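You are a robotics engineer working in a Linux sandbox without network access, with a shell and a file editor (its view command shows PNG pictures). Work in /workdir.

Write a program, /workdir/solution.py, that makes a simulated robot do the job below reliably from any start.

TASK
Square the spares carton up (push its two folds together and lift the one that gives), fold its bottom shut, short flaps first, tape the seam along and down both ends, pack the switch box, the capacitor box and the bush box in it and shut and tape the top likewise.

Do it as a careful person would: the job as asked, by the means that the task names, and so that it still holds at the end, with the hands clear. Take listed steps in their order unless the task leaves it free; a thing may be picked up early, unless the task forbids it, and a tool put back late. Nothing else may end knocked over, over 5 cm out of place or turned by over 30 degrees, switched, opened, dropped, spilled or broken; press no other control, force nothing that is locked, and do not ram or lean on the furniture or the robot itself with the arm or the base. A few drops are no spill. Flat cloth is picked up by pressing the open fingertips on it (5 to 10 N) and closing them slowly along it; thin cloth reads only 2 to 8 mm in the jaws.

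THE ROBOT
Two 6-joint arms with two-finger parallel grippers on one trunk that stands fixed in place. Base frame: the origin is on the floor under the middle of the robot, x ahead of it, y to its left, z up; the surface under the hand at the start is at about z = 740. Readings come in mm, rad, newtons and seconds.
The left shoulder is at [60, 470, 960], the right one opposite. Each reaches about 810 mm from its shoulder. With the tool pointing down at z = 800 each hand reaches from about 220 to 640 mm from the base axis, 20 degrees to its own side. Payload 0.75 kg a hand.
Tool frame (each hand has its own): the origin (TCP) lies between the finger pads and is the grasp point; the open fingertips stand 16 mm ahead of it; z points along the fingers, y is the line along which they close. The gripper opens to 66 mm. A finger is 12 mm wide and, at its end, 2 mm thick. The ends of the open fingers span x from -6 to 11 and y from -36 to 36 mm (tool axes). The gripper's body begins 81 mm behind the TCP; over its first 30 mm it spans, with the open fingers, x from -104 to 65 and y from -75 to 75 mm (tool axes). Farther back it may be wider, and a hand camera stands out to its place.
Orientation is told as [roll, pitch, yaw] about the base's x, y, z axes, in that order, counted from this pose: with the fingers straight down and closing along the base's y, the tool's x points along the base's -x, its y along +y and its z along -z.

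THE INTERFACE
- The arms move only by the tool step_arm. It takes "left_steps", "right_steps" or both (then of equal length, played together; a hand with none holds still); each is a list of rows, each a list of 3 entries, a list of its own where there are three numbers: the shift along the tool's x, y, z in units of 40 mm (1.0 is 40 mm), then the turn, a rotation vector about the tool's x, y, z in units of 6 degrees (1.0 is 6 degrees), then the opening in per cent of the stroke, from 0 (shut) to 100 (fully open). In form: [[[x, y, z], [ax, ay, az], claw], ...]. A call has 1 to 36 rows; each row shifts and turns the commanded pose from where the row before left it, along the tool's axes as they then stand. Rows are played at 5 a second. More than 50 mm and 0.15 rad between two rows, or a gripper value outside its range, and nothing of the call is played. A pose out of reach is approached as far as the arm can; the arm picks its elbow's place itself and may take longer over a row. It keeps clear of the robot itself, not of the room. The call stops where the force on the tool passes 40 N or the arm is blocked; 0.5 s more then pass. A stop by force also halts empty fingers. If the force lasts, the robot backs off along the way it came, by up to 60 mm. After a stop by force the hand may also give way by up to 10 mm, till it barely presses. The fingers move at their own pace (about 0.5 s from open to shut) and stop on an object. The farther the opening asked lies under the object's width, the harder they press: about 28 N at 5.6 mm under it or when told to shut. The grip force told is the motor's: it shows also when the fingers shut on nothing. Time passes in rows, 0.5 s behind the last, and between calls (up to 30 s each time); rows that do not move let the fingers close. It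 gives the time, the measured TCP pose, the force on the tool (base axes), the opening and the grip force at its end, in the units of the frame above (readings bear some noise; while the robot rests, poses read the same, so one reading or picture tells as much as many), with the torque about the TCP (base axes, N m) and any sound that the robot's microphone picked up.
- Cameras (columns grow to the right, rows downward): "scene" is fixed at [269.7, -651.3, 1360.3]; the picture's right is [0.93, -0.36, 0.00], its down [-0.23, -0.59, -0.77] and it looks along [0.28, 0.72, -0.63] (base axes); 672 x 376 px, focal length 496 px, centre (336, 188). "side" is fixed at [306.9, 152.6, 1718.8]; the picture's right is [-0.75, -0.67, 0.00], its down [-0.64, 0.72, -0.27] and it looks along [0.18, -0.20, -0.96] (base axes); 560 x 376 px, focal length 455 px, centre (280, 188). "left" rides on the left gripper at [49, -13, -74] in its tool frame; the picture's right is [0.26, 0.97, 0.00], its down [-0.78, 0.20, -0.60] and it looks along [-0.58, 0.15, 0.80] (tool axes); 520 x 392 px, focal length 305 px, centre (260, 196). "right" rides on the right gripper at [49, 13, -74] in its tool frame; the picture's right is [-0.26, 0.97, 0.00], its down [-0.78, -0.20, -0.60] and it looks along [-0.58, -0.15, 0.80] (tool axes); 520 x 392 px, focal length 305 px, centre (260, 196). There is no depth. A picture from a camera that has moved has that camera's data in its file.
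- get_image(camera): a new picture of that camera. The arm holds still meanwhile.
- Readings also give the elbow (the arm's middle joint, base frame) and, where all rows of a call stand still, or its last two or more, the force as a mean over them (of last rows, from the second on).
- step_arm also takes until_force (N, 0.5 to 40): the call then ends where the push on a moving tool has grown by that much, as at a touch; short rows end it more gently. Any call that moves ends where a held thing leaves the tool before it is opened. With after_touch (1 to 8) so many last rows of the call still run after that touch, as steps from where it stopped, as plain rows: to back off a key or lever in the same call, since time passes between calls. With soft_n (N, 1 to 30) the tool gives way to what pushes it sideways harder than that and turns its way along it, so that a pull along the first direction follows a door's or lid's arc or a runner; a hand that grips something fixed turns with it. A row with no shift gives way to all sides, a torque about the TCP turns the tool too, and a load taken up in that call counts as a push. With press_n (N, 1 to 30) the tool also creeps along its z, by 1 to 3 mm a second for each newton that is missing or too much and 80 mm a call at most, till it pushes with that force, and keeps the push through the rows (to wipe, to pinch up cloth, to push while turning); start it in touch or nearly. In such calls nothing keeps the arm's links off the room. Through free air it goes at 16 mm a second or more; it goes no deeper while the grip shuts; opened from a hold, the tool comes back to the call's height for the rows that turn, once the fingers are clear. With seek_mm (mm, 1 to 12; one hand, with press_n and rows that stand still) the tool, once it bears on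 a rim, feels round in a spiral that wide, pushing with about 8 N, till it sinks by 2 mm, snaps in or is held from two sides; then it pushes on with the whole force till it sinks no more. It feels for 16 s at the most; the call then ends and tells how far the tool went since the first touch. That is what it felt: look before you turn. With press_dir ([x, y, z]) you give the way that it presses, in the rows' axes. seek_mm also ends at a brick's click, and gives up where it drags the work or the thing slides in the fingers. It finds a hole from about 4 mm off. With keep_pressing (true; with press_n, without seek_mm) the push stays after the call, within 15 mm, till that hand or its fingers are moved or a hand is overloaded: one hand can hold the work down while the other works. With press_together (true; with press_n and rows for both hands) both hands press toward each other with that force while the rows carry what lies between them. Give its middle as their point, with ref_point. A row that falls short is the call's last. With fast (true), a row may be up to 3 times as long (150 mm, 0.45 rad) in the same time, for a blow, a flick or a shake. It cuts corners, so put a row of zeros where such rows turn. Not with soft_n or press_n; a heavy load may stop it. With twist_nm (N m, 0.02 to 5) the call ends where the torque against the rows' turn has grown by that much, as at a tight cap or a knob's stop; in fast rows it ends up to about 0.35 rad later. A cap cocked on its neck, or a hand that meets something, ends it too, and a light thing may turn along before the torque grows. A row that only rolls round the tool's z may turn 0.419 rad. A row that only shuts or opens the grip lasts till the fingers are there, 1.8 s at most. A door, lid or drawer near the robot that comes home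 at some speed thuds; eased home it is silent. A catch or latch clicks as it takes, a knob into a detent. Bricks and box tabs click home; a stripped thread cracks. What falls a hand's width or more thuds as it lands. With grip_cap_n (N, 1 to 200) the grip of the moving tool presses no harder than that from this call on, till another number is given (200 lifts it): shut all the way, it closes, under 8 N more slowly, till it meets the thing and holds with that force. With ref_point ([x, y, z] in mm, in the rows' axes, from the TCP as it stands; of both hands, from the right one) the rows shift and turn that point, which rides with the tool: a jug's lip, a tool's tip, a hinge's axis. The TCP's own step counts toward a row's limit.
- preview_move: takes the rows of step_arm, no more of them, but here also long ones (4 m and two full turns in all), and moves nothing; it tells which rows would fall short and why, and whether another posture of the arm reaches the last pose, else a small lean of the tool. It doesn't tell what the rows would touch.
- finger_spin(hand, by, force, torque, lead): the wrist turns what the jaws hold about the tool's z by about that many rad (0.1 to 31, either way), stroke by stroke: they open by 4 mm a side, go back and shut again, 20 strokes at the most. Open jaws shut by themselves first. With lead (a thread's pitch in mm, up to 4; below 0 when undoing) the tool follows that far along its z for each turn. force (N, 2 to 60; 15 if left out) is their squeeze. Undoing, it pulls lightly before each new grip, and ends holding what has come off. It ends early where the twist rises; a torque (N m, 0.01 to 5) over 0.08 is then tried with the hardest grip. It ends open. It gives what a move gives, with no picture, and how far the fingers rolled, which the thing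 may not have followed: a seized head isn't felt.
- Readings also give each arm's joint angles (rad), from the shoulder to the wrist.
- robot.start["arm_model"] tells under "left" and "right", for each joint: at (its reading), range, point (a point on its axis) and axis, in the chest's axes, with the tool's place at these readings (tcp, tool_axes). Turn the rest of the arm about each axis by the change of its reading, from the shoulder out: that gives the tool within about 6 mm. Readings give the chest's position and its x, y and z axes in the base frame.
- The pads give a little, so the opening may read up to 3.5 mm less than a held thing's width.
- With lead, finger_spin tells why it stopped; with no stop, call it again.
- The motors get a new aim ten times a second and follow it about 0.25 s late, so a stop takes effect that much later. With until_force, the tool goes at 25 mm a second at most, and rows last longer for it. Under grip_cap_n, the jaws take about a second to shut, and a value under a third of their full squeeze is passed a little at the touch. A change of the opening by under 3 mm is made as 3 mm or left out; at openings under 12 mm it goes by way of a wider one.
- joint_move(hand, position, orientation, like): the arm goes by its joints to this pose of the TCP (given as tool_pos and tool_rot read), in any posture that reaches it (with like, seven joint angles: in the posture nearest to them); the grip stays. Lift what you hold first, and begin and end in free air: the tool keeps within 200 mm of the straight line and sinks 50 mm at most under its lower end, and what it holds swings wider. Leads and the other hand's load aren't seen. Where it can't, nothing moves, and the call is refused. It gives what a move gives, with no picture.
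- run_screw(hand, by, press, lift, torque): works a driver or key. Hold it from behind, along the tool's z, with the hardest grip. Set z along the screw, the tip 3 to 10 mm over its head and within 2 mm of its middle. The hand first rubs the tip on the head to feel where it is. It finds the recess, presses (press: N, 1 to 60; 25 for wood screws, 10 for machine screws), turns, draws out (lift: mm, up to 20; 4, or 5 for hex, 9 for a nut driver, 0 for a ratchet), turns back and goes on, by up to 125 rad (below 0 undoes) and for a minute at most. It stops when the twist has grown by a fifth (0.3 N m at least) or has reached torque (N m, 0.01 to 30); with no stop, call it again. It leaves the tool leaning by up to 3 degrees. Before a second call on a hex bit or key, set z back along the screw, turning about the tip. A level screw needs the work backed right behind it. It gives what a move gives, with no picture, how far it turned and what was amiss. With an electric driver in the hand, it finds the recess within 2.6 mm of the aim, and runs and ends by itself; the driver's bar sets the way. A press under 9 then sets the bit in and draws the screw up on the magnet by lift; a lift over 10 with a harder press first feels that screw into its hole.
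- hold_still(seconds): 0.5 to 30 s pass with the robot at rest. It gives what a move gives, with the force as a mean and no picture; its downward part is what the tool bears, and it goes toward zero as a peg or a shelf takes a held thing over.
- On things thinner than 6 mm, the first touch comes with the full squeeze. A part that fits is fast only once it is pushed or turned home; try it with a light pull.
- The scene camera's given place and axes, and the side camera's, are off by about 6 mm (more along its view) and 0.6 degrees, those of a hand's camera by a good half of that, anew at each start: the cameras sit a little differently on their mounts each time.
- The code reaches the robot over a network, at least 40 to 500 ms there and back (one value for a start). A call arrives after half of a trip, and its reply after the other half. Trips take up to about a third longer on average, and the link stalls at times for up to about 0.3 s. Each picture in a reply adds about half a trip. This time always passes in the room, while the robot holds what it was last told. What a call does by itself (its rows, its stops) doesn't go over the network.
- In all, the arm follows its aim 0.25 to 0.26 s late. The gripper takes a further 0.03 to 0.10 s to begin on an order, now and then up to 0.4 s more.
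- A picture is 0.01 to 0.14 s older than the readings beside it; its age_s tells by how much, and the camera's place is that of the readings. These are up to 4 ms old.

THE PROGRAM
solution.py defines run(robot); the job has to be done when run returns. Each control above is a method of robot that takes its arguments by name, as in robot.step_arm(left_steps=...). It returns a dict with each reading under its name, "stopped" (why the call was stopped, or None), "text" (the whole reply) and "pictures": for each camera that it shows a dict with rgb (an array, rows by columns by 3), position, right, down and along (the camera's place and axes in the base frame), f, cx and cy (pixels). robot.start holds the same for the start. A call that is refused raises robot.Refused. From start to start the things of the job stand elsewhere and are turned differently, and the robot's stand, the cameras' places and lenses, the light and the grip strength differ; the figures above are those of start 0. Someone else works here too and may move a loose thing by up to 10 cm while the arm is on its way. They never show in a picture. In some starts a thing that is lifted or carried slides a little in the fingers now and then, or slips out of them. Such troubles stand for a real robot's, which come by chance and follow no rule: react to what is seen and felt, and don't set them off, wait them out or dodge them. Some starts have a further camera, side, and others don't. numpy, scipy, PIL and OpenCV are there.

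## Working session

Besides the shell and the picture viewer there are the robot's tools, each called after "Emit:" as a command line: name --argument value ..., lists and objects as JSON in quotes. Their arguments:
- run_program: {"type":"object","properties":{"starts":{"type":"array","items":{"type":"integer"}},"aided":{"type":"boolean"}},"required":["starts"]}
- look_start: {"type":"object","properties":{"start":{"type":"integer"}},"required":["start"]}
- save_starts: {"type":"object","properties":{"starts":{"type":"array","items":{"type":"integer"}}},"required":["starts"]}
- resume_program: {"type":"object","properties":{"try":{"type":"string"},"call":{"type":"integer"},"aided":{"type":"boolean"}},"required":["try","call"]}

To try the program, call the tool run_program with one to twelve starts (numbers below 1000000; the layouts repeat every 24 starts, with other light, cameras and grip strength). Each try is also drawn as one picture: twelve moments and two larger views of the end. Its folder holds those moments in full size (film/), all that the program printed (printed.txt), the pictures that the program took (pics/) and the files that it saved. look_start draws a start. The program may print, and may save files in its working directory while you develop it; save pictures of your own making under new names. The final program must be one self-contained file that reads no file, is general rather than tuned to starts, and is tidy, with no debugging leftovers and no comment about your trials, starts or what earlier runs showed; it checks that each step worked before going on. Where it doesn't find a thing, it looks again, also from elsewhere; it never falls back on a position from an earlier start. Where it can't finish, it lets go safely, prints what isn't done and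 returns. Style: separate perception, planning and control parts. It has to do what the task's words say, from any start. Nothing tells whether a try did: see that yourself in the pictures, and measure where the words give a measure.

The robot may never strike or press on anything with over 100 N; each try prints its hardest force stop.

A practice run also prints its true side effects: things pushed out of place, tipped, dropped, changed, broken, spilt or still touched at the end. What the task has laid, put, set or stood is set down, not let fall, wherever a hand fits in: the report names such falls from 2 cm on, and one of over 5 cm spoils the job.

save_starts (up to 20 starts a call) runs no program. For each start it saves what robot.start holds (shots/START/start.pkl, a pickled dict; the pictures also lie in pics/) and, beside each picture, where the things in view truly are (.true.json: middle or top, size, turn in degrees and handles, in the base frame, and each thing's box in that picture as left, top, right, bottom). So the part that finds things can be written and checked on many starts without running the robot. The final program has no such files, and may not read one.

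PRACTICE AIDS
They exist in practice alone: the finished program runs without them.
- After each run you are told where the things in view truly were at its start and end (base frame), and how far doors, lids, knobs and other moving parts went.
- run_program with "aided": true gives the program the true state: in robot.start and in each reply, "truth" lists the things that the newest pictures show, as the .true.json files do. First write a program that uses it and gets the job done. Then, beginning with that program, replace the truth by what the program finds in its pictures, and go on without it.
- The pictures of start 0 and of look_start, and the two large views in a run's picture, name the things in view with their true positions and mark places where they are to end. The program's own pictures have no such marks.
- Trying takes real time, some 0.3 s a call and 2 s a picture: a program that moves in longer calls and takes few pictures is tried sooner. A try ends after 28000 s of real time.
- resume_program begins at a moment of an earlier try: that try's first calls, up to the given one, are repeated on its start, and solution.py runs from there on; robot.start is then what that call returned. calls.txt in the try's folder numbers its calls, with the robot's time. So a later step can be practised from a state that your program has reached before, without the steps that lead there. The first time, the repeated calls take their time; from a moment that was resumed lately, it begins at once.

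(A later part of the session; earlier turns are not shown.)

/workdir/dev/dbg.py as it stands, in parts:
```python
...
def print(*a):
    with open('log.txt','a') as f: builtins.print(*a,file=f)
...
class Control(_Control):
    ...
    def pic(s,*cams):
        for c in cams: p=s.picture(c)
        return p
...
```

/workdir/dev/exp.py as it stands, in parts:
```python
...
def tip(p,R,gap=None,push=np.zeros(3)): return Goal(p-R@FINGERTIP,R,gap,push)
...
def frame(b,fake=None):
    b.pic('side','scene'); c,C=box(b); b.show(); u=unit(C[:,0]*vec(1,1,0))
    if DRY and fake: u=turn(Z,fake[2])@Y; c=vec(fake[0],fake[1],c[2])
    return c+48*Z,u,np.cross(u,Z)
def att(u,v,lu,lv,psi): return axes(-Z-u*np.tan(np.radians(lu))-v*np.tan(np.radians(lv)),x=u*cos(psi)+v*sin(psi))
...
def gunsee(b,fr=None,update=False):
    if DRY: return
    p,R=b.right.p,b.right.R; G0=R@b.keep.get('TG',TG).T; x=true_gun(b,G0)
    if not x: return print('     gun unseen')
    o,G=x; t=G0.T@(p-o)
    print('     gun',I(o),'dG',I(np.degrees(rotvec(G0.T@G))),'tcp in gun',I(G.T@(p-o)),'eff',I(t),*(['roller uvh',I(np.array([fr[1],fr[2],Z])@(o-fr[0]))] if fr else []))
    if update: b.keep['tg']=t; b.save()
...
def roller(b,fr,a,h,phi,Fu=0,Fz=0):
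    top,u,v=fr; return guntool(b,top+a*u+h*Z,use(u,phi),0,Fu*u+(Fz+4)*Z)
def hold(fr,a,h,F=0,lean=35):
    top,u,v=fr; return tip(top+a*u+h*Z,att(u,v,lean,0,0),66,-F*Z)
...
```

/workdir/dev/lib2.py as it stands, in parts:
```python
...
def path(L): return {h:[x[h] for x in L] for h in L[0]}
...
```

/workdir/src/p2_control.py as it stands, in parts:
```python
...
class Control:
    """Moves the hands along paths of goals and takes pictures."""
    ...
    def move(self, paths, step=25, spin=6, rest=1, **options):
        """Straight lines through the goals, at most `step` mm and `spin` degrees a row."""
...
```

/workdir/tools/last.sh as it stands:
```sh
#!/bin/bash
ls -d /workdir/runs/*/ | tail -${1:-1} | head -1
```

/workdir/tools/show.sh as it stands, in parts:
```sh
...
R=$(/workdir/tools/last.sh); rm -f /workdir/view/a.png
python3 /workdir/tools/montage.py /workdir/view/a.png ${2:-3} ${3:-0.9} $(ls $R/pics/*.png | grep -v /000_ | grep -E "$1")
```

Emit:
resume_program --try "039_start22" --call 171 --aided true

```text
start 22: the program crashed; ended at 549 s after 31 calls; force stops 0; side effects: work shorts was pushed out of place; tape gun is still touched; picture: runs/042_start22/film.png
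truly, at the start (base frame, mm): spares carton middle [452.0, 30.0, 742.0], turned -90.0 degrees; switch box middle [537.0, 285.0, 762.0], turned -87.0 degrees; spares carton inside top [410.0, 30.0, 818.0], turned -90.0 degrees; capacitor box middle [367.0, 285.0, 761.0], turned -93.0 degrees; bush box middle [452.0, 285.0, 759.0], turned -90.0 degrees; spares tray middle [452.0, 285.0, 746.0], turned -90.0 degrees; spares carton back bottom flap middle [366.0, -120.0, 751.0], turned to 0.0 degrees (shut 90.0, open 0.0); spares carton front bottom flap middle [366.0, 30.0, 742.0], turned to 0.0 degrees (shut 90.0, open 0.0); spares carton left bottom flap middle [370.0, 65.0, 748.0], turned to 0.0 degrees (shut 90.0, open 0.0); spares carton back wall middle [452.0, -120.0, 751.0], turned to 178.0 degrees (shut 90.0, open 0.0); spares carton left wall middle [452.0, 65.0, 748.0], turned to 2.0 degrees (shut 90.0, open 0.0); spares carton back top flap middle [539.0, -120.0, 751.0], turned to 0.0 degrees (shut 90.0, open 0.0); spares carton front top flap middle [539.0, 30.0, 742.0], turned to 0.0 degrees (shut 90.0, open 0.0); spares carton left top flap middle [535.0, 65.0, 748.0], turned to 0.0 degrees (shut 90.0, open 0.0); leaflet middle [742.0, -45.0, 873.0], turned -90.0 degrees; red tape gun middle [472.0, -375.0, 769.0], turned 0.0 degrees
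truly, at the end (base frame, mm): spares carton middle [346.0, -171.0, 864.0], turned -34.0 degrees; switch box middle [537.0, 285.0, 762.0], turned -87.0 degrees; spares carton inside top [389.0, -108.0, 906.0], turned -34.0 degrees; capacitor box middle [367.0, 285.0, 761.0], turned -93.0 degrees; bush box middle [452.0, 285.0, 759.0], turned -90.0 degrees; red tape gun middle [341.0, -74.0, 1073.0], turned -43.0 degrees; spares carton left bottom flap middle [330.0, -69.0, 908.0], turned to 90.0 degrees (shut 90.0, open 0.0); spares carton left wall middle [300.0, -46.0, 864.0], turned to 87.4 degrees (shut 90.0, open 0.0); spares carton back bottom flap middle [416.0, -80.0, 912.0], turned to 90.3 degrees (shut 90.0, open 0.0); spares carton front bottom flap middle [367.0, -140.0, 912.0], turned to 90.0 degrees (shut 90.0, open 0.0); spares carton right bottom flap middle [453.0, -150.0, 908.0], turned to 90.0 degrees (shut 90.0, open 0.0); spares carton left top flap middle [300.0, -46.0, 781.0], turned to -0.2 degrees (shut 90.0, open 0.0); spares carton back wall middle [438.0, -48.0, 864.0], turned to 92.6 degrees (shut 90.0, open 0.0); spares carton right wall middle [484.0, -173.0, 864.0], turned to 87.4 degrees (shut 90.0, open 0.0); spares carton back top flap middle [438.0, -48.0, 778.0], turned to -0.0 degrees (shut 90.0, open 0.0); spares carton right top flap middle [484.0, -173.0, 781.0], turned to 0.1 degrees (shut 90.0, open 0.0)
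truly, parts that move: spares carton back bottom flap turns from 90 (shut) to 0 (open) degrees: 0 at the start, 0 to 90.3 on the way, 90.3 at the end; spares carton front bottom flap turns from 90 (shut) to 0 (open) degrees: 0 at the start, 0 to 90 on the way, 90 at the end; spares carton left bottom flap turns from 90 (shut) to 0 (open) degrees: 0 at the start, 0 to 90 on the way, 90 at the end; spares carton back wall turns from 90 (shut) to 0 (open) degrees: 178 at the start, 92.6 to 178 on the way, 92.6 at the end; spares carton left wall turns from 90 (shut) to 0 (open) degrees: 2 at the start, 2 to 87.4 on the way, 87.4 at the end; spares carton back top flap turns from 90 (shut) to 0 (open) degrees: 0 at the start, -0.4 to 0 on the way, -0 at the end; spares carton front top flap turns from 90 (shut) to 0 (open) degrees: 0 at the start, 0 to 0 on the way, 0 at the end; spares carton left top flap turns from 90 (shut) to 0 (open) degrees: 0 at the start, -0.2 to 0 on the way, -0.2 at the end
Traceback (most recent call last):
  File "solution.py", line 18, in run
    go((90,13.5,45,3,-8),step=8); b.pic('left')
    ~~^^^^^^^^^^^^^^^^^^^^^^^^^^
  File "solution.py", line 7, in go
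    b.move({'right':[roller(b,fr,*x) for x in L]},step,**k); b.pic('scene'); gunsee(b,fr)
    ~~~~~~^^^^^^^^^^^^^^^^^^^^^^^^^^^^^^^^^^^^^^^^^^^^^^^^^
  File "/workdir/dev/dbg.py", line 45, in move
    s.wanted={h:g[-1] for h,g in as_paths(paths).items()}; return super().move(paths,*a,**k)
                                                                  ~~~~~~~~~~~~^^^^^^^^^^^^^^
  File "/workdir/src/p2_control.py", line 186, in move
    return self.play({name: states[1:] for name, states in plan.items()}, rest, **options)
           ~~~~~~~~~^^^^^^^^^^^^^^^^^^^^^^^^^^^^^^^^^^^^^^^^^^^^^^^^^^^^^^^^^^^^^^^^^^^^^^
  File "/workdir/dev/dbg.py", line 52, in play
    r=super().play(plan,rest,**k); s.save(); s.show(plan); return r
  File "/workdir/src/p2_control.py", line 245, in play
    raise Trouble("a pose is out of the arm's reach")
dbg.Trouble: a pose is out of the arm's reach
```

```bash
cd /workdir; cat runs/042*/log.txt | cut -c1-260; python3 - <<'E'
import cv2,numpy as np,glob
fs=[f for f in sorted(glob.glob('runs/042_start22/pics/*_scene.png')) if '000_' not in f][2:]
ims=[cv2.resize(cv2.imread(f)[20:220,170:420],None,fx=2.2,fy=2.2,interpolation=cv2.INTER_CUBIC) for f in fs]
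while len(ims)%3: ims.append(ims[0]*0)
cv2.imwrite('view/a.png',np.vstack([np.hstack(ims[i:i+3]) for i in range(0,len(ims),3)]))
E
```

```text
#173 515s || [392 -110 864] y55 w[0 0 -100] a87 B[89 90 90 90] T[- -0 -0 0]
   SOUND heard: rip
#174 519s |r [524 -187 1052] e[-3 2 -2] F[8 -2 -4] o22 || [392 -110 864] y55 w[0 0 -100] a87 B[89 90 90 90] T[- -0 -0 0]
     gun [493 -188 864] dG [-1 -2 3] tcp in gun [-187 35 -8] eff [-188 26 -16] roller uvh [-128 -5 -48]
   SOUND heard: rip
#176 521s |r [523 -184 1079] e[-4 5 0] F[5 -3 -6] o22 || [392 -110 864] y55 w[0 0 -100] a87 B[89 90 90 90] T[- -0 -0 0]
     gun [495 -183 890] dG [0 -2 3] tcp in gun [-187 34 -8] eff [-188 26 -13] roller uvh [-126 0 -22]
   SOUND heard: rip
#178 523s |r [522 -182 1105] e[-5 7 4] F[4 -2 -4] o22 || [392 -110 864] y55 w[0 0 -100] a87 B[89 90 90 90] T[- -0 -0 0]
     gun [493 -180 917] dG [0 -2 3] tcp in gun [-186 36 -8] eff [-187 26 -15] roller uvh [-123 1 5]
#180 525s |r [505 -168 1114] e[-11 14 4] F[5 1 2] o22 || [392 -110 864] y55 w[0 0 -100] a87 B[89 90 90 90] T[- -0 -0 0]
     gun [473 -160 927] dG [0 -2 1] tcp in gun [-187 33 -8] eff [-188 30 -13] roller uvh [-94 6 15]
#182 526s |r [504 -169 1114] e[-5 7 2] F[5 2 4] o22 || [392 -110 864] y55 w[0 0 -100] a87 B[90 90 90 90] T[- -0 -0 0]
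     gun [470 -160 926] dG [-1 -1 1] tcp in gun [-188 33 -8] eff [-188 30 -13] roller uvh [-93 4 14]
   SOUND heard: rip
#184 529s |r [479 -154 1114] e[-5 4 1] F[4 1 5] o22 || [392 -110 864] y55 w[0 0 -100] a87 B[90 90 90 90] T[- -0 -0 0]
     gun [449 -145 926] dG [4 -1 2] tcp in gun [-187 33 -8] eff [-188 28 -9] roller uvh [-67 4 14]
   SOUND heard: rip
#186 531s |r [423 -116 1116] e[-7 5 1] F[3 2 6] o22 || [392 -110 864] y55 w[0 0 -100] a87 B[90 90 90 90] T[- -0 -0 0]
     gun [406 -118 926] dG [2 -1 2] tcp in gun [-187 32 -9] eff [-187 27 -12] roller uvh [-16 1 14]
   SOUND heard: rip
#188 533s |r [381 -86 1115] e[-6 5 0] F[3 2 4] o22 || [392 -110 864] y55 w[0 0 -100] a87 B[90 90 90 90] T[- -0 -0 0]
     gun [380 -101 926] dG [0 -1 2] tcp in gun [-187 32 -9] eff [-188 25 -12] roller uvh [15 1 14]
#191 538s |l [230 4 1014] e[1 -1 -1] F[1 -5 0] || [392 -109 864] y55 w[0 0 -100] a87 B[90 90 90 90] T[- -0 -0 0]
   SOUND heard: rip
#195 542s |r [320 -44 1104] e[2 -2 -5] F[2 -6 0] o22 || [392 -109 864] y55 w[0 0 -100] a87 B[90 90 90 90] T[- -0 -0 0]
     gun [361 -92 926] dG [0 -1 3] tcp in gun [-186 30 -8] eff [-187 21 -11] roller uvh [36 -3 14]
   SHORT right hand out of reach, approached as far as the arm can: row 8 (row 8: the arm would meet the other arm; short by 4.0 mm and 0.017 rad)
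   SHORT right hand out of reach, approached as far as the arm can: row 1 (row 1: the arm would meet the other arm; short by 8.0 mm and 0.035 rad)
   SHORT right hand out of reach, approached as far as the arm can: row 1 (row 1: the arm would meet the other arm; short by 8.0 mm and 0.035 rad)
   SHORT right hand out of reach, approached as far as the arm can: row 1 (row 1: the arm would meet the other arm; short by 8.0 mm and 0.035 rad)
   SHORT right hand out of reach, approached as far as the arm can: row 1 (row 1: the arm would meet the other arm; short by 8.0 mm and 0.035 rad)
   SHORT right hand out of reach, approached as far as the arm can: row 1 (row 1: the arm would meet the other arm; short by 8.0 mm and 0.035 rad)
```

View /workdir/view/a.png

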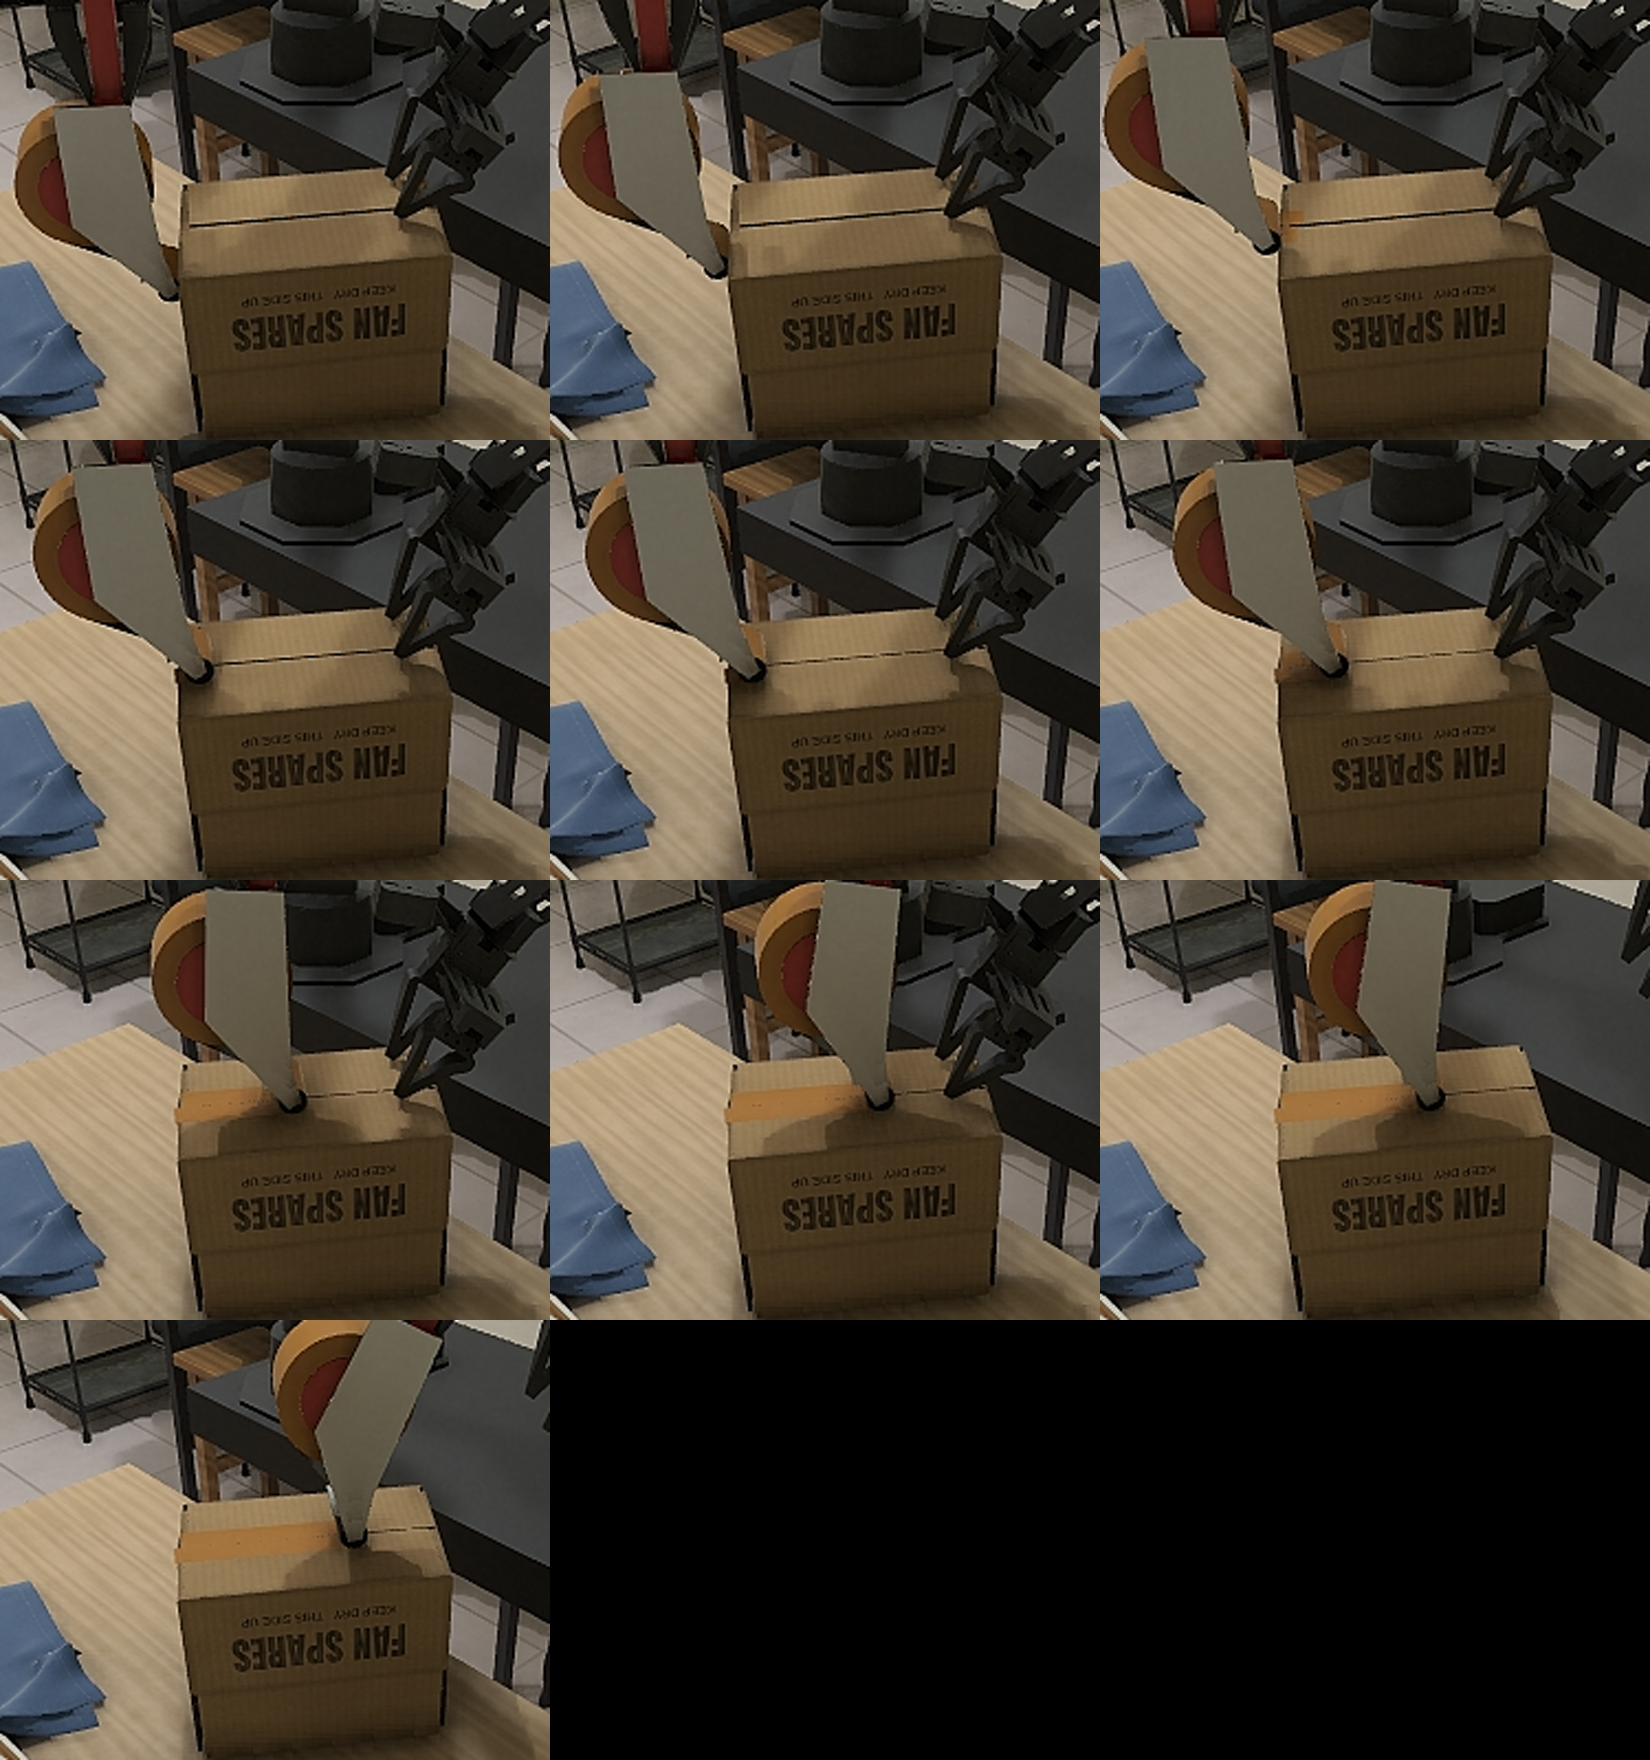

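```bash
cd /workdir
cat > solution.py <<'E'
import sys; sys.path.insert(0,'/workdir/dev')
from exp import *
def run(robot):
    b=Control(robot,'042_start22',188)
    fr=frame(b); F=6; top,u,v=fr
    def go(*L,step=6,**k):
        b.move({'right':[roller(b,fr,*x) for x in L]},step,**k); b.pic('scene'); gunsee(b,fr)
    def side(a,w,h,F=0,gap=0): return tip(top+a*u+w*v+h*Z,att(u,v,32,30,0),gap,-F*Z)
    b.move({'left':[hold(fr,70,5),hold(fr,85,25),side(70,110,40),side(-10,110,35)]},20)
    go((85,13.5,15,3,-7),step=10)
    b.move({'left':[side(-10,55,15),side(-10,55,0,15)]},12); b.pic('left','scene')
    go((105,13.5,48,3,-5),step=8)
    go((112,12,48,2,-5),(119,9,48,0,-5),(122,0,48,-4,-3),(122,-12,48,-F,-3))
    go((122,-48,48,-F,-3))
    go((122,-48,38,-F,-1))
    go((126,-48,30,-F,-1))
    go((131,-48,22,-F,-1))
    go((131,-58,22,-F,-1))
    go((160,-50,30,0,0))
    go((170,40,30,0,0),step=15)
    b.pic('left','side')
E
python3 tools/dry.py 042_start22 188
```

```text
#190 #191 #192 #194 #197 #199 #201 #203 #205 #207 #209 #211 #213 took 31
```

Emit:
resume_program --try "042_start22" --call 188 --aided true

```text
start 22: the program ran to its end; ended at 569 s after 28 calls; force stops 0; side effects: work shorts was pushed out of place; spares carton back bottom is still touched; tape gun is still touched; picture: runs/043_start22/film.png
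truly, at the start (base frame, mm): spares carton middle [452.0, 30.0, 742.0], turned -90.0 degrees; switch box middle [537.0, 285.0, 762.0], turned -87.0 degrees; spares carton inside top [410.0, 30.0, 818.0], turned -90.0 degrees; capacitor box middle [367.0, 285.0, 761.0], turned -93.0 degrees; bush box middle [452.0, 285.0, 759.0], turned -90.0 degrees; spares tray middle [452.0, 285.0, 746.0], turned -90.0 degrees; spares carton back bottom flap middle [366.0, -120.0, 751.0], turned to 0.0 degrees (shut 90.0, open 0.0); spares carton front bottom flap middle [366.0, 30.0, 742.0], turned to 0.0 degrees (shut 90.0, open 0.0); spares carton left bottom flap middle [370.0, 65.0, 748.0], turned to 0.0 degrees (shut 90.0, open 0.0); spares carton back wall middle [452.0, -120.0, 751.0], turned to 178.0 degrees (shut 90.0, open 0.0); spares carton left wall middle [452.0, 65.0, 748.0], turned to 2.0 degrees (shut 90.0, open 0.0); spares carton back top flap middle [539.0, -120.0, 751.0], turned to 0.0 degrees (shut 90.0, open 0.0); spares carton front top flap middle [539.0, 30.0, 742.0], turned to 0.0 degrees (shut 90.0, open 0.0); spares carton left top flap middle [535.0, 65.0, 748.0], turned to 0.0 degrees (shut 90.0, open 0.0); leaflet middle [742.0, -45.0, 873.0], turned -90.0 degrees; red tape gun middle [472.0, -375.0, 769.0], turned 0.0 degrees
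truly, at the end (base frame, mm): switch box middle [537.0, 285.0, 762.0], turned -87.0 degrees; capacitor box middle [367.0, 285.0, 761.0], turned -93.0 degrees; bush box middle [452.0, 285.0, 759.0], turned -90.0 degrees; spares carton back bottom flap middle [410.0, -89.0, 911.0], turned to 90.3 degrees (shut 90.0, open 0.0); red tape gun middle [230.0, 2.0, 1109.0], turned -59.0 degrees; spares carton back wall middle [432.0, -57.0, 863.0], turned to 92.6 degrees (shut 90.0, open 0.0); spares carton right bottom flap middle [447.0, -160.0, 907.0], turned to 90.0 degrees (shut 90.0, open 0.0); spares carton left bottom flap middle [324.0, -79.0, 907.0], turned to 90.0 degrees (shut 90.0, open 0.0); spares carton front bottom flap middle [361.0, -149.0, 911.0], turned to 90.0 degrees (shut 90.0, open 0.0); spares carton right wall middle [478.0, -182.0, 863.0], turned to 87.4 degrees (shut 90.0, open 0.0); spares carton left wall middle [294.0, -55.0, 863.0], turned to 87.4 degrees (shut 90.0, open 0.0); spares carton back top flap middle [435.0, -53.0, 777.0], turned to -7.9 degrees (shut 90.0, open 0.0); spares carton right top flap middle [478.0, -182.0, 780.0], turned to 0.1 degrees (shut 90.0, open 0.0); spares carton left top flap middle [294.0, -55.0, 780.0], turned to -0.2 degrees (shut 90.0, open 0.0); leaflet middle [742.0, -45.0, 873.0], turned -90.0 degrees; spares tray middle [452.0, 285.0, 746.0], turned -90.0 degrees
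truly, parts that move: spares carton back bottom flap turns from 90 (shut) to 0 (open) degrees: 0 at the start, 0 to 90.3 on the way, 90.3 at the end; spares carton front bottom flap turns from 90 (shut) to 0 (open) degrees: 0 at the start, 0 to 90 on the way, 90 at the end; spares carton left bottom flap turns from 90 (shut) to 0 (open) degrees: 0 at the start, 0 to 90 on the way, 90 at the end; spares carton back wall turns from 90 (shut) to 0 (open) degrees: 178 at the start, 92.6 to 178 on the way, 92.6 at the end; spares carton left wall turns from 90 (shut) to 0 (open) degrees: 2 at the start, 2 to 87.4 on the way, 87.4 at the end; spares carton back top flap turns from 90 (shut) to 0 (open) degrees: 0 at the start, -8.2 to 0 on the way, -7.9 at the end; spares carton front top flap turns from 90 (shut) to 0 (open) degrees: 0 at the start, 0 to 0 on the way, 0 at the end; spares carton left top flap turns from 90 (shut) to 0 (open) degrees: 0 at the start, -0.2 to 0 on the way, -0.2 at the end
```

```bash
cd /workdir; cat > tools/crop.py <<'E'
"""crop.py regex x0 y0 x1 y1 scale cols [skip] -> view/a.png from the last run"""
import cv2,numpy as np,glob,sys,re,os
R=sorted(glob.glob('/workdir/runs/*/'))[-int(os.environ.get('K',1))]; a=sys.argv; x0,y0,x1,y1=map(int,a[2:6]); k=float(a[6]); n=int(a[7])
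fs=[f for f in sorted(glob.glob(R+'pics/*.png')) if '/000_' not in f and re.search(a[1],os.path.basename(f))][int(a[8]) if len(a)>8 else 0:]
ims=[cv2.putText(cv2.resize(cv2.imread(f)[y0:y1,x0:x1],None,fx=k,fy=k,interpolation=cv2.INTER_CUBIC),os.path.basename(f)[:-4],(3,14),0,0.5,(0,255,255),1) for f in fs]
while len(ims)%n: ims.append(ims[0]*0)
cv2.imwrite('/workdir/view/a.png',np.vstack([np.hstack(ims[i:i+n]) for i in range(0,len(ims),n)]))
E
cat runs/043*/log.txt | cut -c1-200; python3 tools/crop.py scene 220 10 480 220 1.6 4 2
```

```text
#190 533s || [392 -110 864] y55 w[0 0 -100] a87 B[90 90 90 90] T[- -0 -0 0]
#191 538s |l [460 -14 960] e[-1 1 0] F[-4 4 -1] || [392 -109 864] y55 w[0 0 -100] a87 B[90 90 90 90] T[- -0 -0 0]
   SOUND heard: rip, rip
#192 541s |r [309 -36 1113] e[-7 4 -2] F[0 -3 2] o22 || [392 -109 864] y55 w[0 0 -100] a87 B[90 90 90 90] T[- -0 -0 0]
     gun [326 -62 926] dG [0 -1 3] tcp in gun [-186 29 -9] eff [-187 21 -11] roller uvh [82 1 14]
#194 544s |l [437 -55 927] e[7 5 2] F[-3 8 21] || [390 -112 864] y55 w[1 1 -100] a87 B[90 90 90 90] T[- -3 -0 0]
#197 548s |r [205 31 1066] e[-13 2 -9] F[0 -2 -4] o22 || [389 -115 863] y55 w[1 1 -100] a87 B[90 90 90 90] T[- -5 -0 0]
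     gun [292 -55 927] dG [1 -4 3] tcp in gun [-183 29 -7] eff [-183 20 -18] roller uvh [113 -13 15]
   SOUND heard: rip
#199 551s |r [211 38 1060] e[6 -1 10] F[-2 1 6] o22 || [388 -116 863] y55 w[1 1 -100] a87 B[90 90 90 90] T[- -6 -0 0]
     gun [301 -52 926] dG [1 -6 3] tcp in gun [-183 28 -6] eff [-182 19 -24] roller uvh [108 -5 14]
   SOUND heard: rip
#201 553s |r [218 36 1032] e[13 -2 19] F[0 2 11] o24 || [388 -117 863] y55 w[1 1 -100] a87 B[90 90 90 90] T[- -6 -0 0]
     gun [318 -75 927] dG [-4 -9 12] tcp in gun [-181 30 -7] eff [-180 -9 -37] roller uvh [80 -14 15]
   SOUND heard: rip
#203 556s |r [243 18 1057] e[16 -5 25] F[-2 4 10] o25 || [388 -117 863] y55 w[1 1 -100] a87 B[90 90 90 90] T[- -7 -0 0]
     gun [325 -83 926] dG [-6 -10 12] tcp in gun [-182 30 -6] eff [-179 -11 -40] roller uvh [70 -17 14]
#205 558s |r [260 5 1073] e[16 -6 31] F[-1 4 12] o25 || [388 -117 863] y55 w[1 1 -100] a87 B[90 90 90 90] T[- -7 -0 0]
     gun [329 -86 927] dG [-6 -11 13] tcp in gun [-183 30 -6] eff [-180 -14 -42] roller uvh [65 -17 15]
#207 560s |r [271 -5 1085] e[10 -4 35] F[-3 2 15] o25 || [388 -117 863] y55 w[1 1 -100] a87 B[90 90 90 90] T[- -7 -0 0]
     gun [323 -86 926] dG [-7 -13 13] tcp in gun [-183 31 -6] eff [-178 -15 -49] roller uvh [70 -21 15]
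#209 562s |r [272 -3 1083] e[11 -2 43] F[-4 1 20] o25 || [387 -117 863] y55 w[1 1 -100] a87 B[90 90 90 90] T[- -7 -0 0]
     gun [323 -87 927] dG [-8 -15 14] tcp in gun [-182 30 -6] eff [-175 -18 -54] roller uvh [69 -21 15]
#211 565s |r [224 29 1063] e[8 -1 22] F[1 -3 9] o26 || [386 -119 863] y55 w[1 1 -100] a87 B[90 90 90 90] T[- -8 -0 0]
     gun [287 -79 929] dG [-9 -17 15] tcp in gun [-181 30 -6] eff [-172 -22 -59] roller uvh [104 -35 17]
   SOUND heard: snap
#213 568s |r [208 35 1130] e[0 -2 0] F[-1 -5 -6] o22 || [387 -119 863] y55 w[1 1 -100] a87 B[90 90 90 90] T[- -8 -0 0]
     gun [232 -38 965] dG [0 -13 0] tcp in gun [-180 29 -5] eff [-174 28 -45] roller uvh [172 -33 53]
```

View /workdir/view/a.png

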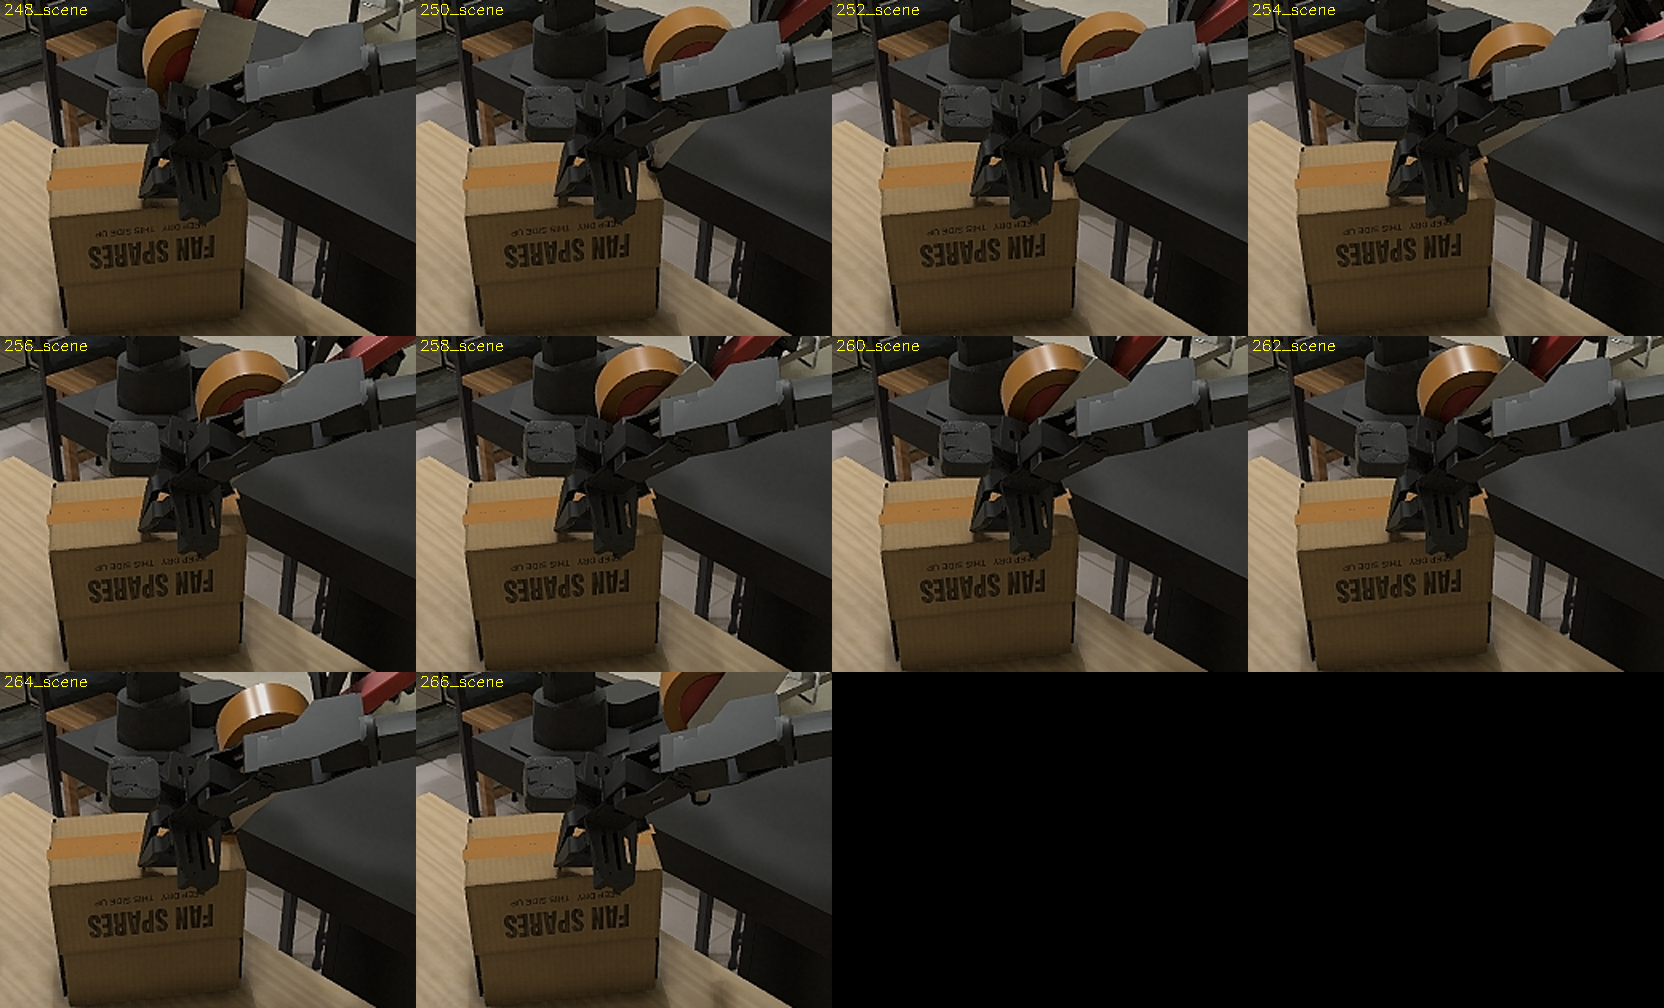

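```bash
cd /workdir
cat > solution.py <<'E'
import sys; sys.path.insert(0,'/workdir/dev')
from exp import *
def run(robot):
    b=Control(robot,'042_start22',188)
    fr=frame(b); F=6; top,u,v=fr
    def go(*L,step=6,**k):
        b.move({'right':[roller(b,fr,*x) for x in L]},step,**k); b.pic('scene','left'); gunsee(b,fr)
    def side(a,w,h,F=0,gap=0): return tip(top+a*u+w*v+h*Z,att(u,v,35,25,0),gap,-F*Z)
    b.move({'left':[hold(fr,70,5),hold(fr,85,25),side(70,110,40),side(-30,110,35)]},20)
    go((80,13.5,25,3,-5),step=10)
    b.move({'left':[side(-30,45,15),side(-30,45,0,7)]},12); b.pic('left','scene')
    go((100,13.5,47,4,-3),step=8)
    go((118,13.5,47,4,-3))
    go((130,6,47,3,-3))
    go((128,-8,47,0,-3),(122,-14,47,-4,-3))
    go((122,-48,47,-5,-3))
    go((122,-48,36,-4,-1))
    go((130,-48,26,-4,-1))
    go((140,-50,26,0,0))
    go((160,-50,30,0,0))
    go((170,40,30,0,0),step=15)
    b.pic('side')
E
python3 tools/dry.py 042_start22 188
```

```text
#190 #191 #192 #195 #198 #201 #204 #207 #210 #213 #216 #219 #222 #225 took 31
```

Emit:
resume_program --try "042_start22" --call 188 --aided true

```text
start 22: the program ran to its end; ended at 572 s after 40 calls; force stops 0; side effects: work shorts was pushed out of place; spares carton back bottom is still touched; tape gun is still touched; picture: runs/044_start22/film.png
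truly, at the start (base frame, mm): spares carton middle [452.0, 30.0, 742.0], turned -90.0 degrees; switch box middle [537.0, 285.0, 762.0], turned -87.0 degrees; spares carton inside top [410.0, 30.0, 818.0], turned -90.0 degrees; capacitor box middle [367.0, 285.0, 761.0], turned -93.0 degrees; bush box middle [452.0, 285.0, 759.0], turned -90.0 degrees; spares tray middle [452.0, 285.0, 746.0], turned -90.0 degrees; spares carton back bottom flap middle [366.0, -120.0, 751.0], turned to 0.0 degrees (shut 90.0, open 0.0); spares carton front bottom flap middle [366.0, 30.0, 742.0], turned to 0.0 degrees (shut 90.0, open 0.0); spares carton left bottom flap middle [370.0, 65.0, 748.0], turned to 0.0 degrees (shut 90.0, open 0.0); spares carton back wall middle [452.0, -120.0, 751.0], turned to 178.0 degrees (shut 90.0, open 0.0); spares carton left wall middle [452.0, 65.0, 748.0], turned to 2.0 degrees (shut 90.0, open 0.0); spares carton back top flap middle [539.0, -120.0, 751.0], turned to 0.0 degrees (shut 90.0, open 0.0); spares carton front top flap middle [539.0, 30.0, 742.0], turned to 0.0 degrees (shut 90.0, open 0.0); spares carton left top flap middle [535.0, 65.0, 748.0], turned to 0.0 degrees (shut 90.0, open 0.0); leaflet middle [742.0, -45.0, 873.0], turned -90.0 degrees; red tape gun middle [472.0, -375.0, 769.0], turned 0.0 degrees
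truly, at the end (base frame, mm): switch box middle [537.0, 285.0, 762.0], turned -87.0 degrees; spares carton inside top [387.0, -114.0, 906.0], turned -34.0 degrees; capacitor box middle [367.0, 285.0, 761.0], turned -93.0 degrees; bush box middle [452.0, 285.0, 759.0], turned -90.0 degrees; spares carton back bottom flap middle [414.0, -86.0, 912.0], turned to 90.3 degrees (shut 90.0, open 0.0); red tape gun middle [234.0, 3.0, 1104.0], turned -44.0 degrees; spares carton back wall middle [436.0, -54.0, 864.0], turned to 92.6 degrees (shut 90.0, open 0.0); spares carton right bottom flap middle [451.0, -156.0, 908.0], turned to 90.0 degrees (shut 90.0, open 0.0); spares carton front bottom flap middle [365.0, -146.0, 912.0], turned to 89.9 degrees (shut 90.0, open 0.0); spares carton left bottom flap middle [328.0, -75.0, 908.0], turned to 90.0 degrees (shut 90.0, open 0.0); spares carton right wall middle [482.0, -179.0, 864.0], turned to 87.4 degrees (shut 90.0, open 0.0); spares carton back top flap middle [437.0, -52.0, 778.0], turned to -3.5 degrees (shut 90.0, open 0.0); spares carton left wall middle [297.0, -52.0, 864.0], turned to 87.4 degrees (shut 90.0, open 0.0); spares carton right top flap middle [482.0, -179.0, 781.0], turned to 0.1 degrees (shut 90.0, open 0.0); spares carton left top flap middle [297.0, -52.0, 781.0], turned to -0.2 degrees (shut 90.0, open 0.0); leaflet middle [742.0, -45.0, 873.0], turned -90.0 degrees
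truly, parts that move: spares carton back bottom flap turns from 90 (shut) to 0 (open) degrees: 0 at the start, 0 to 90.3 on the way, 90.3 at the end; spares carton front bottom flap turns from 90 (shut) to 0 (open) degrees: 0 at the start, 0 to 90 on the way, 89.9 at the end; spares carton left bottom flap turns from 90 (shut) to 0 (open) degrees: 0 at the start, 0 to 90 on the way, 90 at the end; spares carton back wall turns from 90 (shut) to 0 (open) degrees: 178 at the start, 92.6 to 178 on the way, 92.6 at the end; spares carton left wall turns from 90 (shut) to 0 (open) degrees: 2 at the start, 2 to 87.4 on the way, 87.4 at the end; spares carton back top flap turns from 90 (shut) to 0 (open) degrees: 0 at the start, -3.5 to 0 on the way, -3.5 at the end; spares carton front top flap turns from 90 (shut) to 0 (open) degrees: 0 at the start, 0 to 0 on the way, 0 at the end; spares carton left top flap turns from 90 (shut) to 0 (open) degrees: 0 at the start, -0.2 to 0 on the way, -0.2 at the end
```

```bash
cd /workdir; cat runs/044*/log.txt | cut -c1-200; python3 tools/crop.py left 0 0 520 392 0.8 4 0
```

```text
#190 533s || [392 -110 864] y55 w[0 0 -100] a87 B[90 90 90 90] T[- -0 -0 0]
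#191 538s |l [475 -26 959] e[-2 1 0] F[-4 4 -1] || [392 -109 864] y55 w[0 0 -100] a87 B[90 90 90 90] T[- -0 -0 0]
   SOUND heard: rip, rip
#192 542s |r [285 -21 1104] e[-10 4 -4] F[-1 -4 -3] o22 || [392 -109 864] y55 w[0 0 -100] a87 B[90 90 90 90] T[- -0 -0 0]
     gun [326 -63 925] dG [0 0 2] tcp in gun [-186 29 -8] eff [-187 22 -9] roller uvh [81 0 14]
   SOUND heard: rip
#195 544s |l [450 -73 926] e[11 7 2] F[-2 6 10] || [392 -112 864] y55 w[0 1 -100] a87 B[90 90 90 90] T[- -2 -0 0]
#198 548s |r [211 28 1071] e[-14 4 -6] F[0 -5 -5] o22 || [391 -114 864] y55 w[1 0 -100] a87 B[90 90 90 90] T[- -3 -0 0]
     gun [292 -59 930] dG [1 -6 3] tcp in gun [-182 29 -7] eff [-182 21 -25] roller uvh [111 -16 18]
#201 551s |r [196 38 1071] e[-14 4 -6] F[2 -6 -5] o22 || [390 -114 864] y55 w[1 0 -100] a87 B[90 90 90 90] T[- -3 -0 0]
     gun [278 -48 929] dG [2 -6 2] tcp in gun [-183 29 -6] eff [-182 23 -24] roller uvh [129 -15 17]
#204 553s |r [189 44 1065] e[-11 2 -5] F[1 -4 -5] o22 || [390 -114 864] y55 w[1 0 -100] a87 B[90 90 90 90] T[- -3 -0 0]
     gun [272 -44 924] dG [2 -6 3] tcp in gun [-184 29 -6] eff [-183 21 -25] roller uvh [136 -16 12]
#207 555s |r [202 38 1040] e[-4 1 -10] F[-4 7 -3] o22 || [390 -115 864] y55 w[1 1 -100] a87 B[90 90 90 90] T[- -4 -0 0]
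     gun [282 -47 896] dG [2 -5 2] tcp in gun [-183 29 -6] eff [-183 24 -22] roller uvh [126 -12 -16]
   SOUND heard: snap, rip
#210 558s |r [204 37 1012] e[-2 0 -4] F[-4 2 -2] o22 || [390 -115 864] y55 w[1 1 -100] a87 B[90 90 90 90] T[- -4 -0 0]
     gun [284 -46 867] dG [1 -5 1] tcp in gun [-183 29 -6] eff [-182 25 -22] roller uvh [125 -11 -45]
   SOUND heard: snap
#213 561s |r [226 21 1030] e[-6 2 -4] F[-4 7 -5] o22 || [390 -115 864] y55 w[1 0 -100] a87 B[90 90 90 90] T[- -4 -0 0]
     gun [280 -44 865] dG [1 -5 0] tcp in gun [-183 28 -6] eff [-182 28 -21] roller uvh [129 -11 -47]
#216 564s |r [248 7 1045] e[-3 1 -2] F[-3 7 -4] o22 || [390 -115 864] y55 w[1 0 -100] a87 B[90 90 90 90] T[- -4 -0 0]
     gun [278 -40 867] dG [1 -5 0] tcp in gun [-184 28 -6] eff [-183 28 -22] roller uvh [133 -9 -45]
#219 565s |r [240 11 1044] e[-3 -1 0] F[0 -2 -5] o22 || [390 -115 864] y55 w[1 0 -100] a87 B[90 90 90 90] T[- -4 -0 0]
     gun [273 -37 868] dG [0 -4 0] tcp in gun [-184 28 -6] eff [-183 27 -20] roller uvh [139 -10 -44]
#222 568s |r [215 30 1041] e[-1 -1 0] F[0 -4 -4] o22 || [390 -115 864] y55 w[1 0 -100] a87 B[90 90 90 90] T[- -4 -0 0]
     gun [260 -25 868] dG [1 -4 1] tcp in gun [-184 28 -7] eff [-184 26 -18] roller uvh [156 -7 -44]
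#225 571s |r [208 35 1130] e[0 -1 0] F[0 -5 -5] o22 || [390 -115 864] y55 w[1 0 -100] a87 B[90 90 90 90] T[- -4 -0 0]
     gun [249 -22 957] dG [0 -5 1] tcp in gun [-185 29 -7] eff [-184 27 -22] roller uvh [167 -11 45]
```

View /workdir/view/a.png

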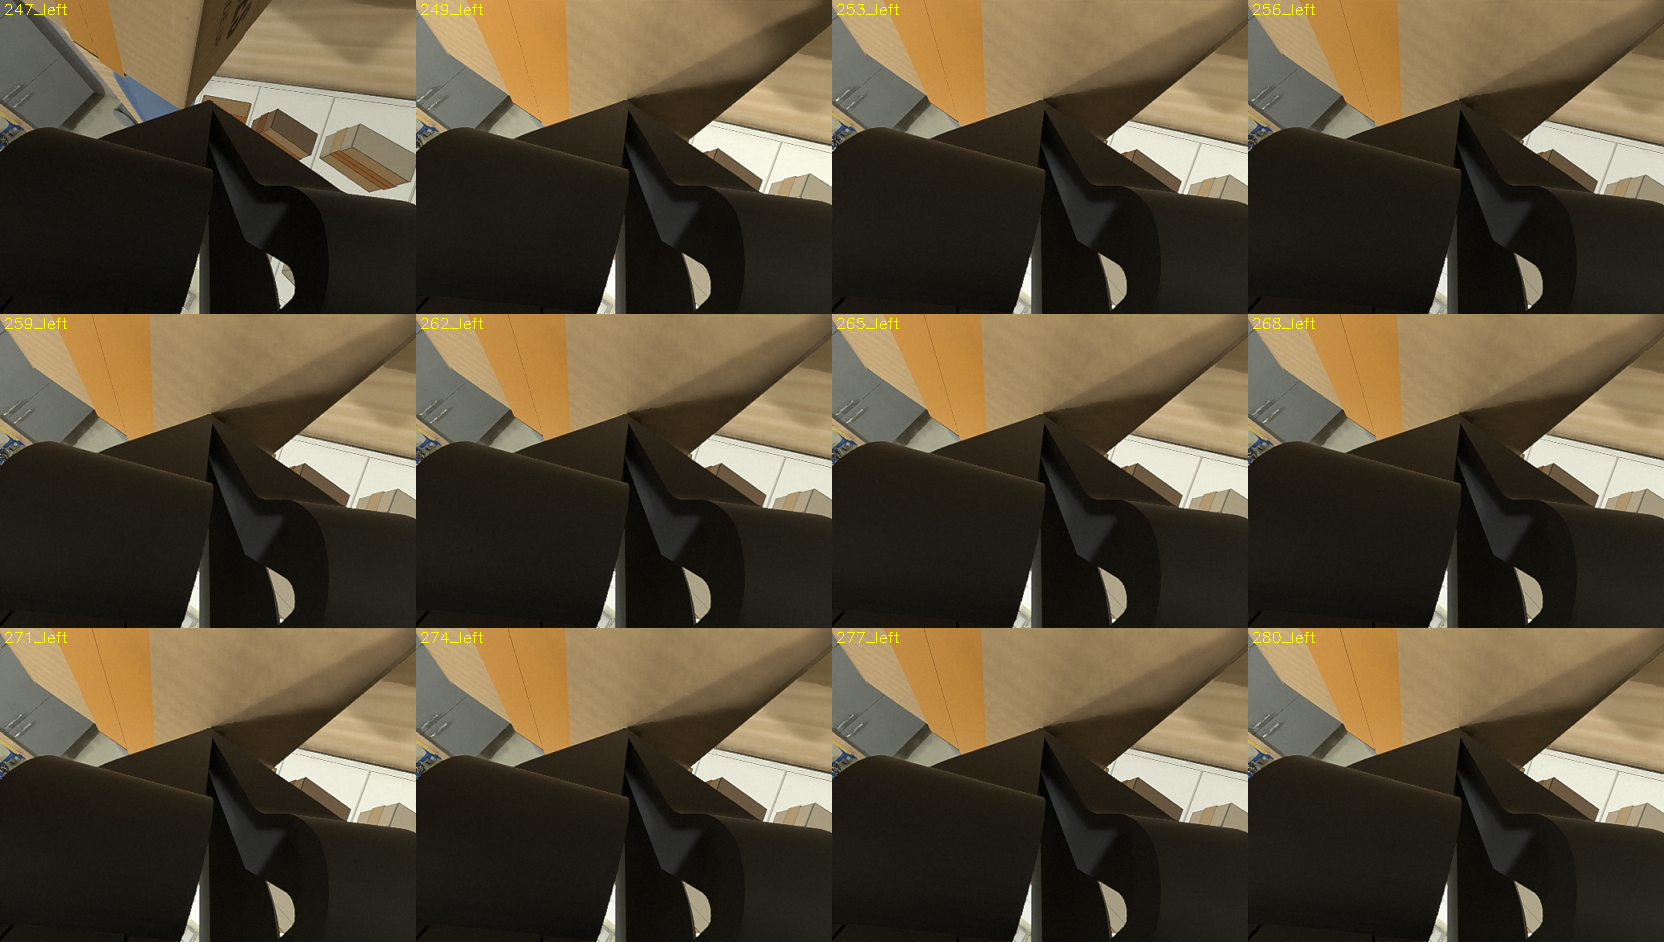

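```bash
cd /workdir
cat > solution.py <<'E'
import sys; sys.path.insert(0,'/workdir/dev')
from exp import *
def run(robot):
    b=Control(robot,'042_start22',182)
    fr=frame(b); F=6; top,u,v=fr
    def go(*L,step=6,**k):
        b.move({'right':[roller(b,fr,*x) for x in L]},step,**k); b.pic('scene'); gunsee(b,fr)
    a=-80; go((a,13.5,0,3,-7))
    for gap in (12,20,30):
        print('gap',gap)
        go((a,20,0,0,0),(a+gap,20,0,1,0)); a+=gap
        go((a,13.5,0,1,-7),(a+14,13.5,0,3,-7)); a+=14
    b.pic('side')
E
python3 tools/dry.py 042_start22 182
```

```text
#184 #185 #187 #189 #191 #193 #195 #197 took 14
```

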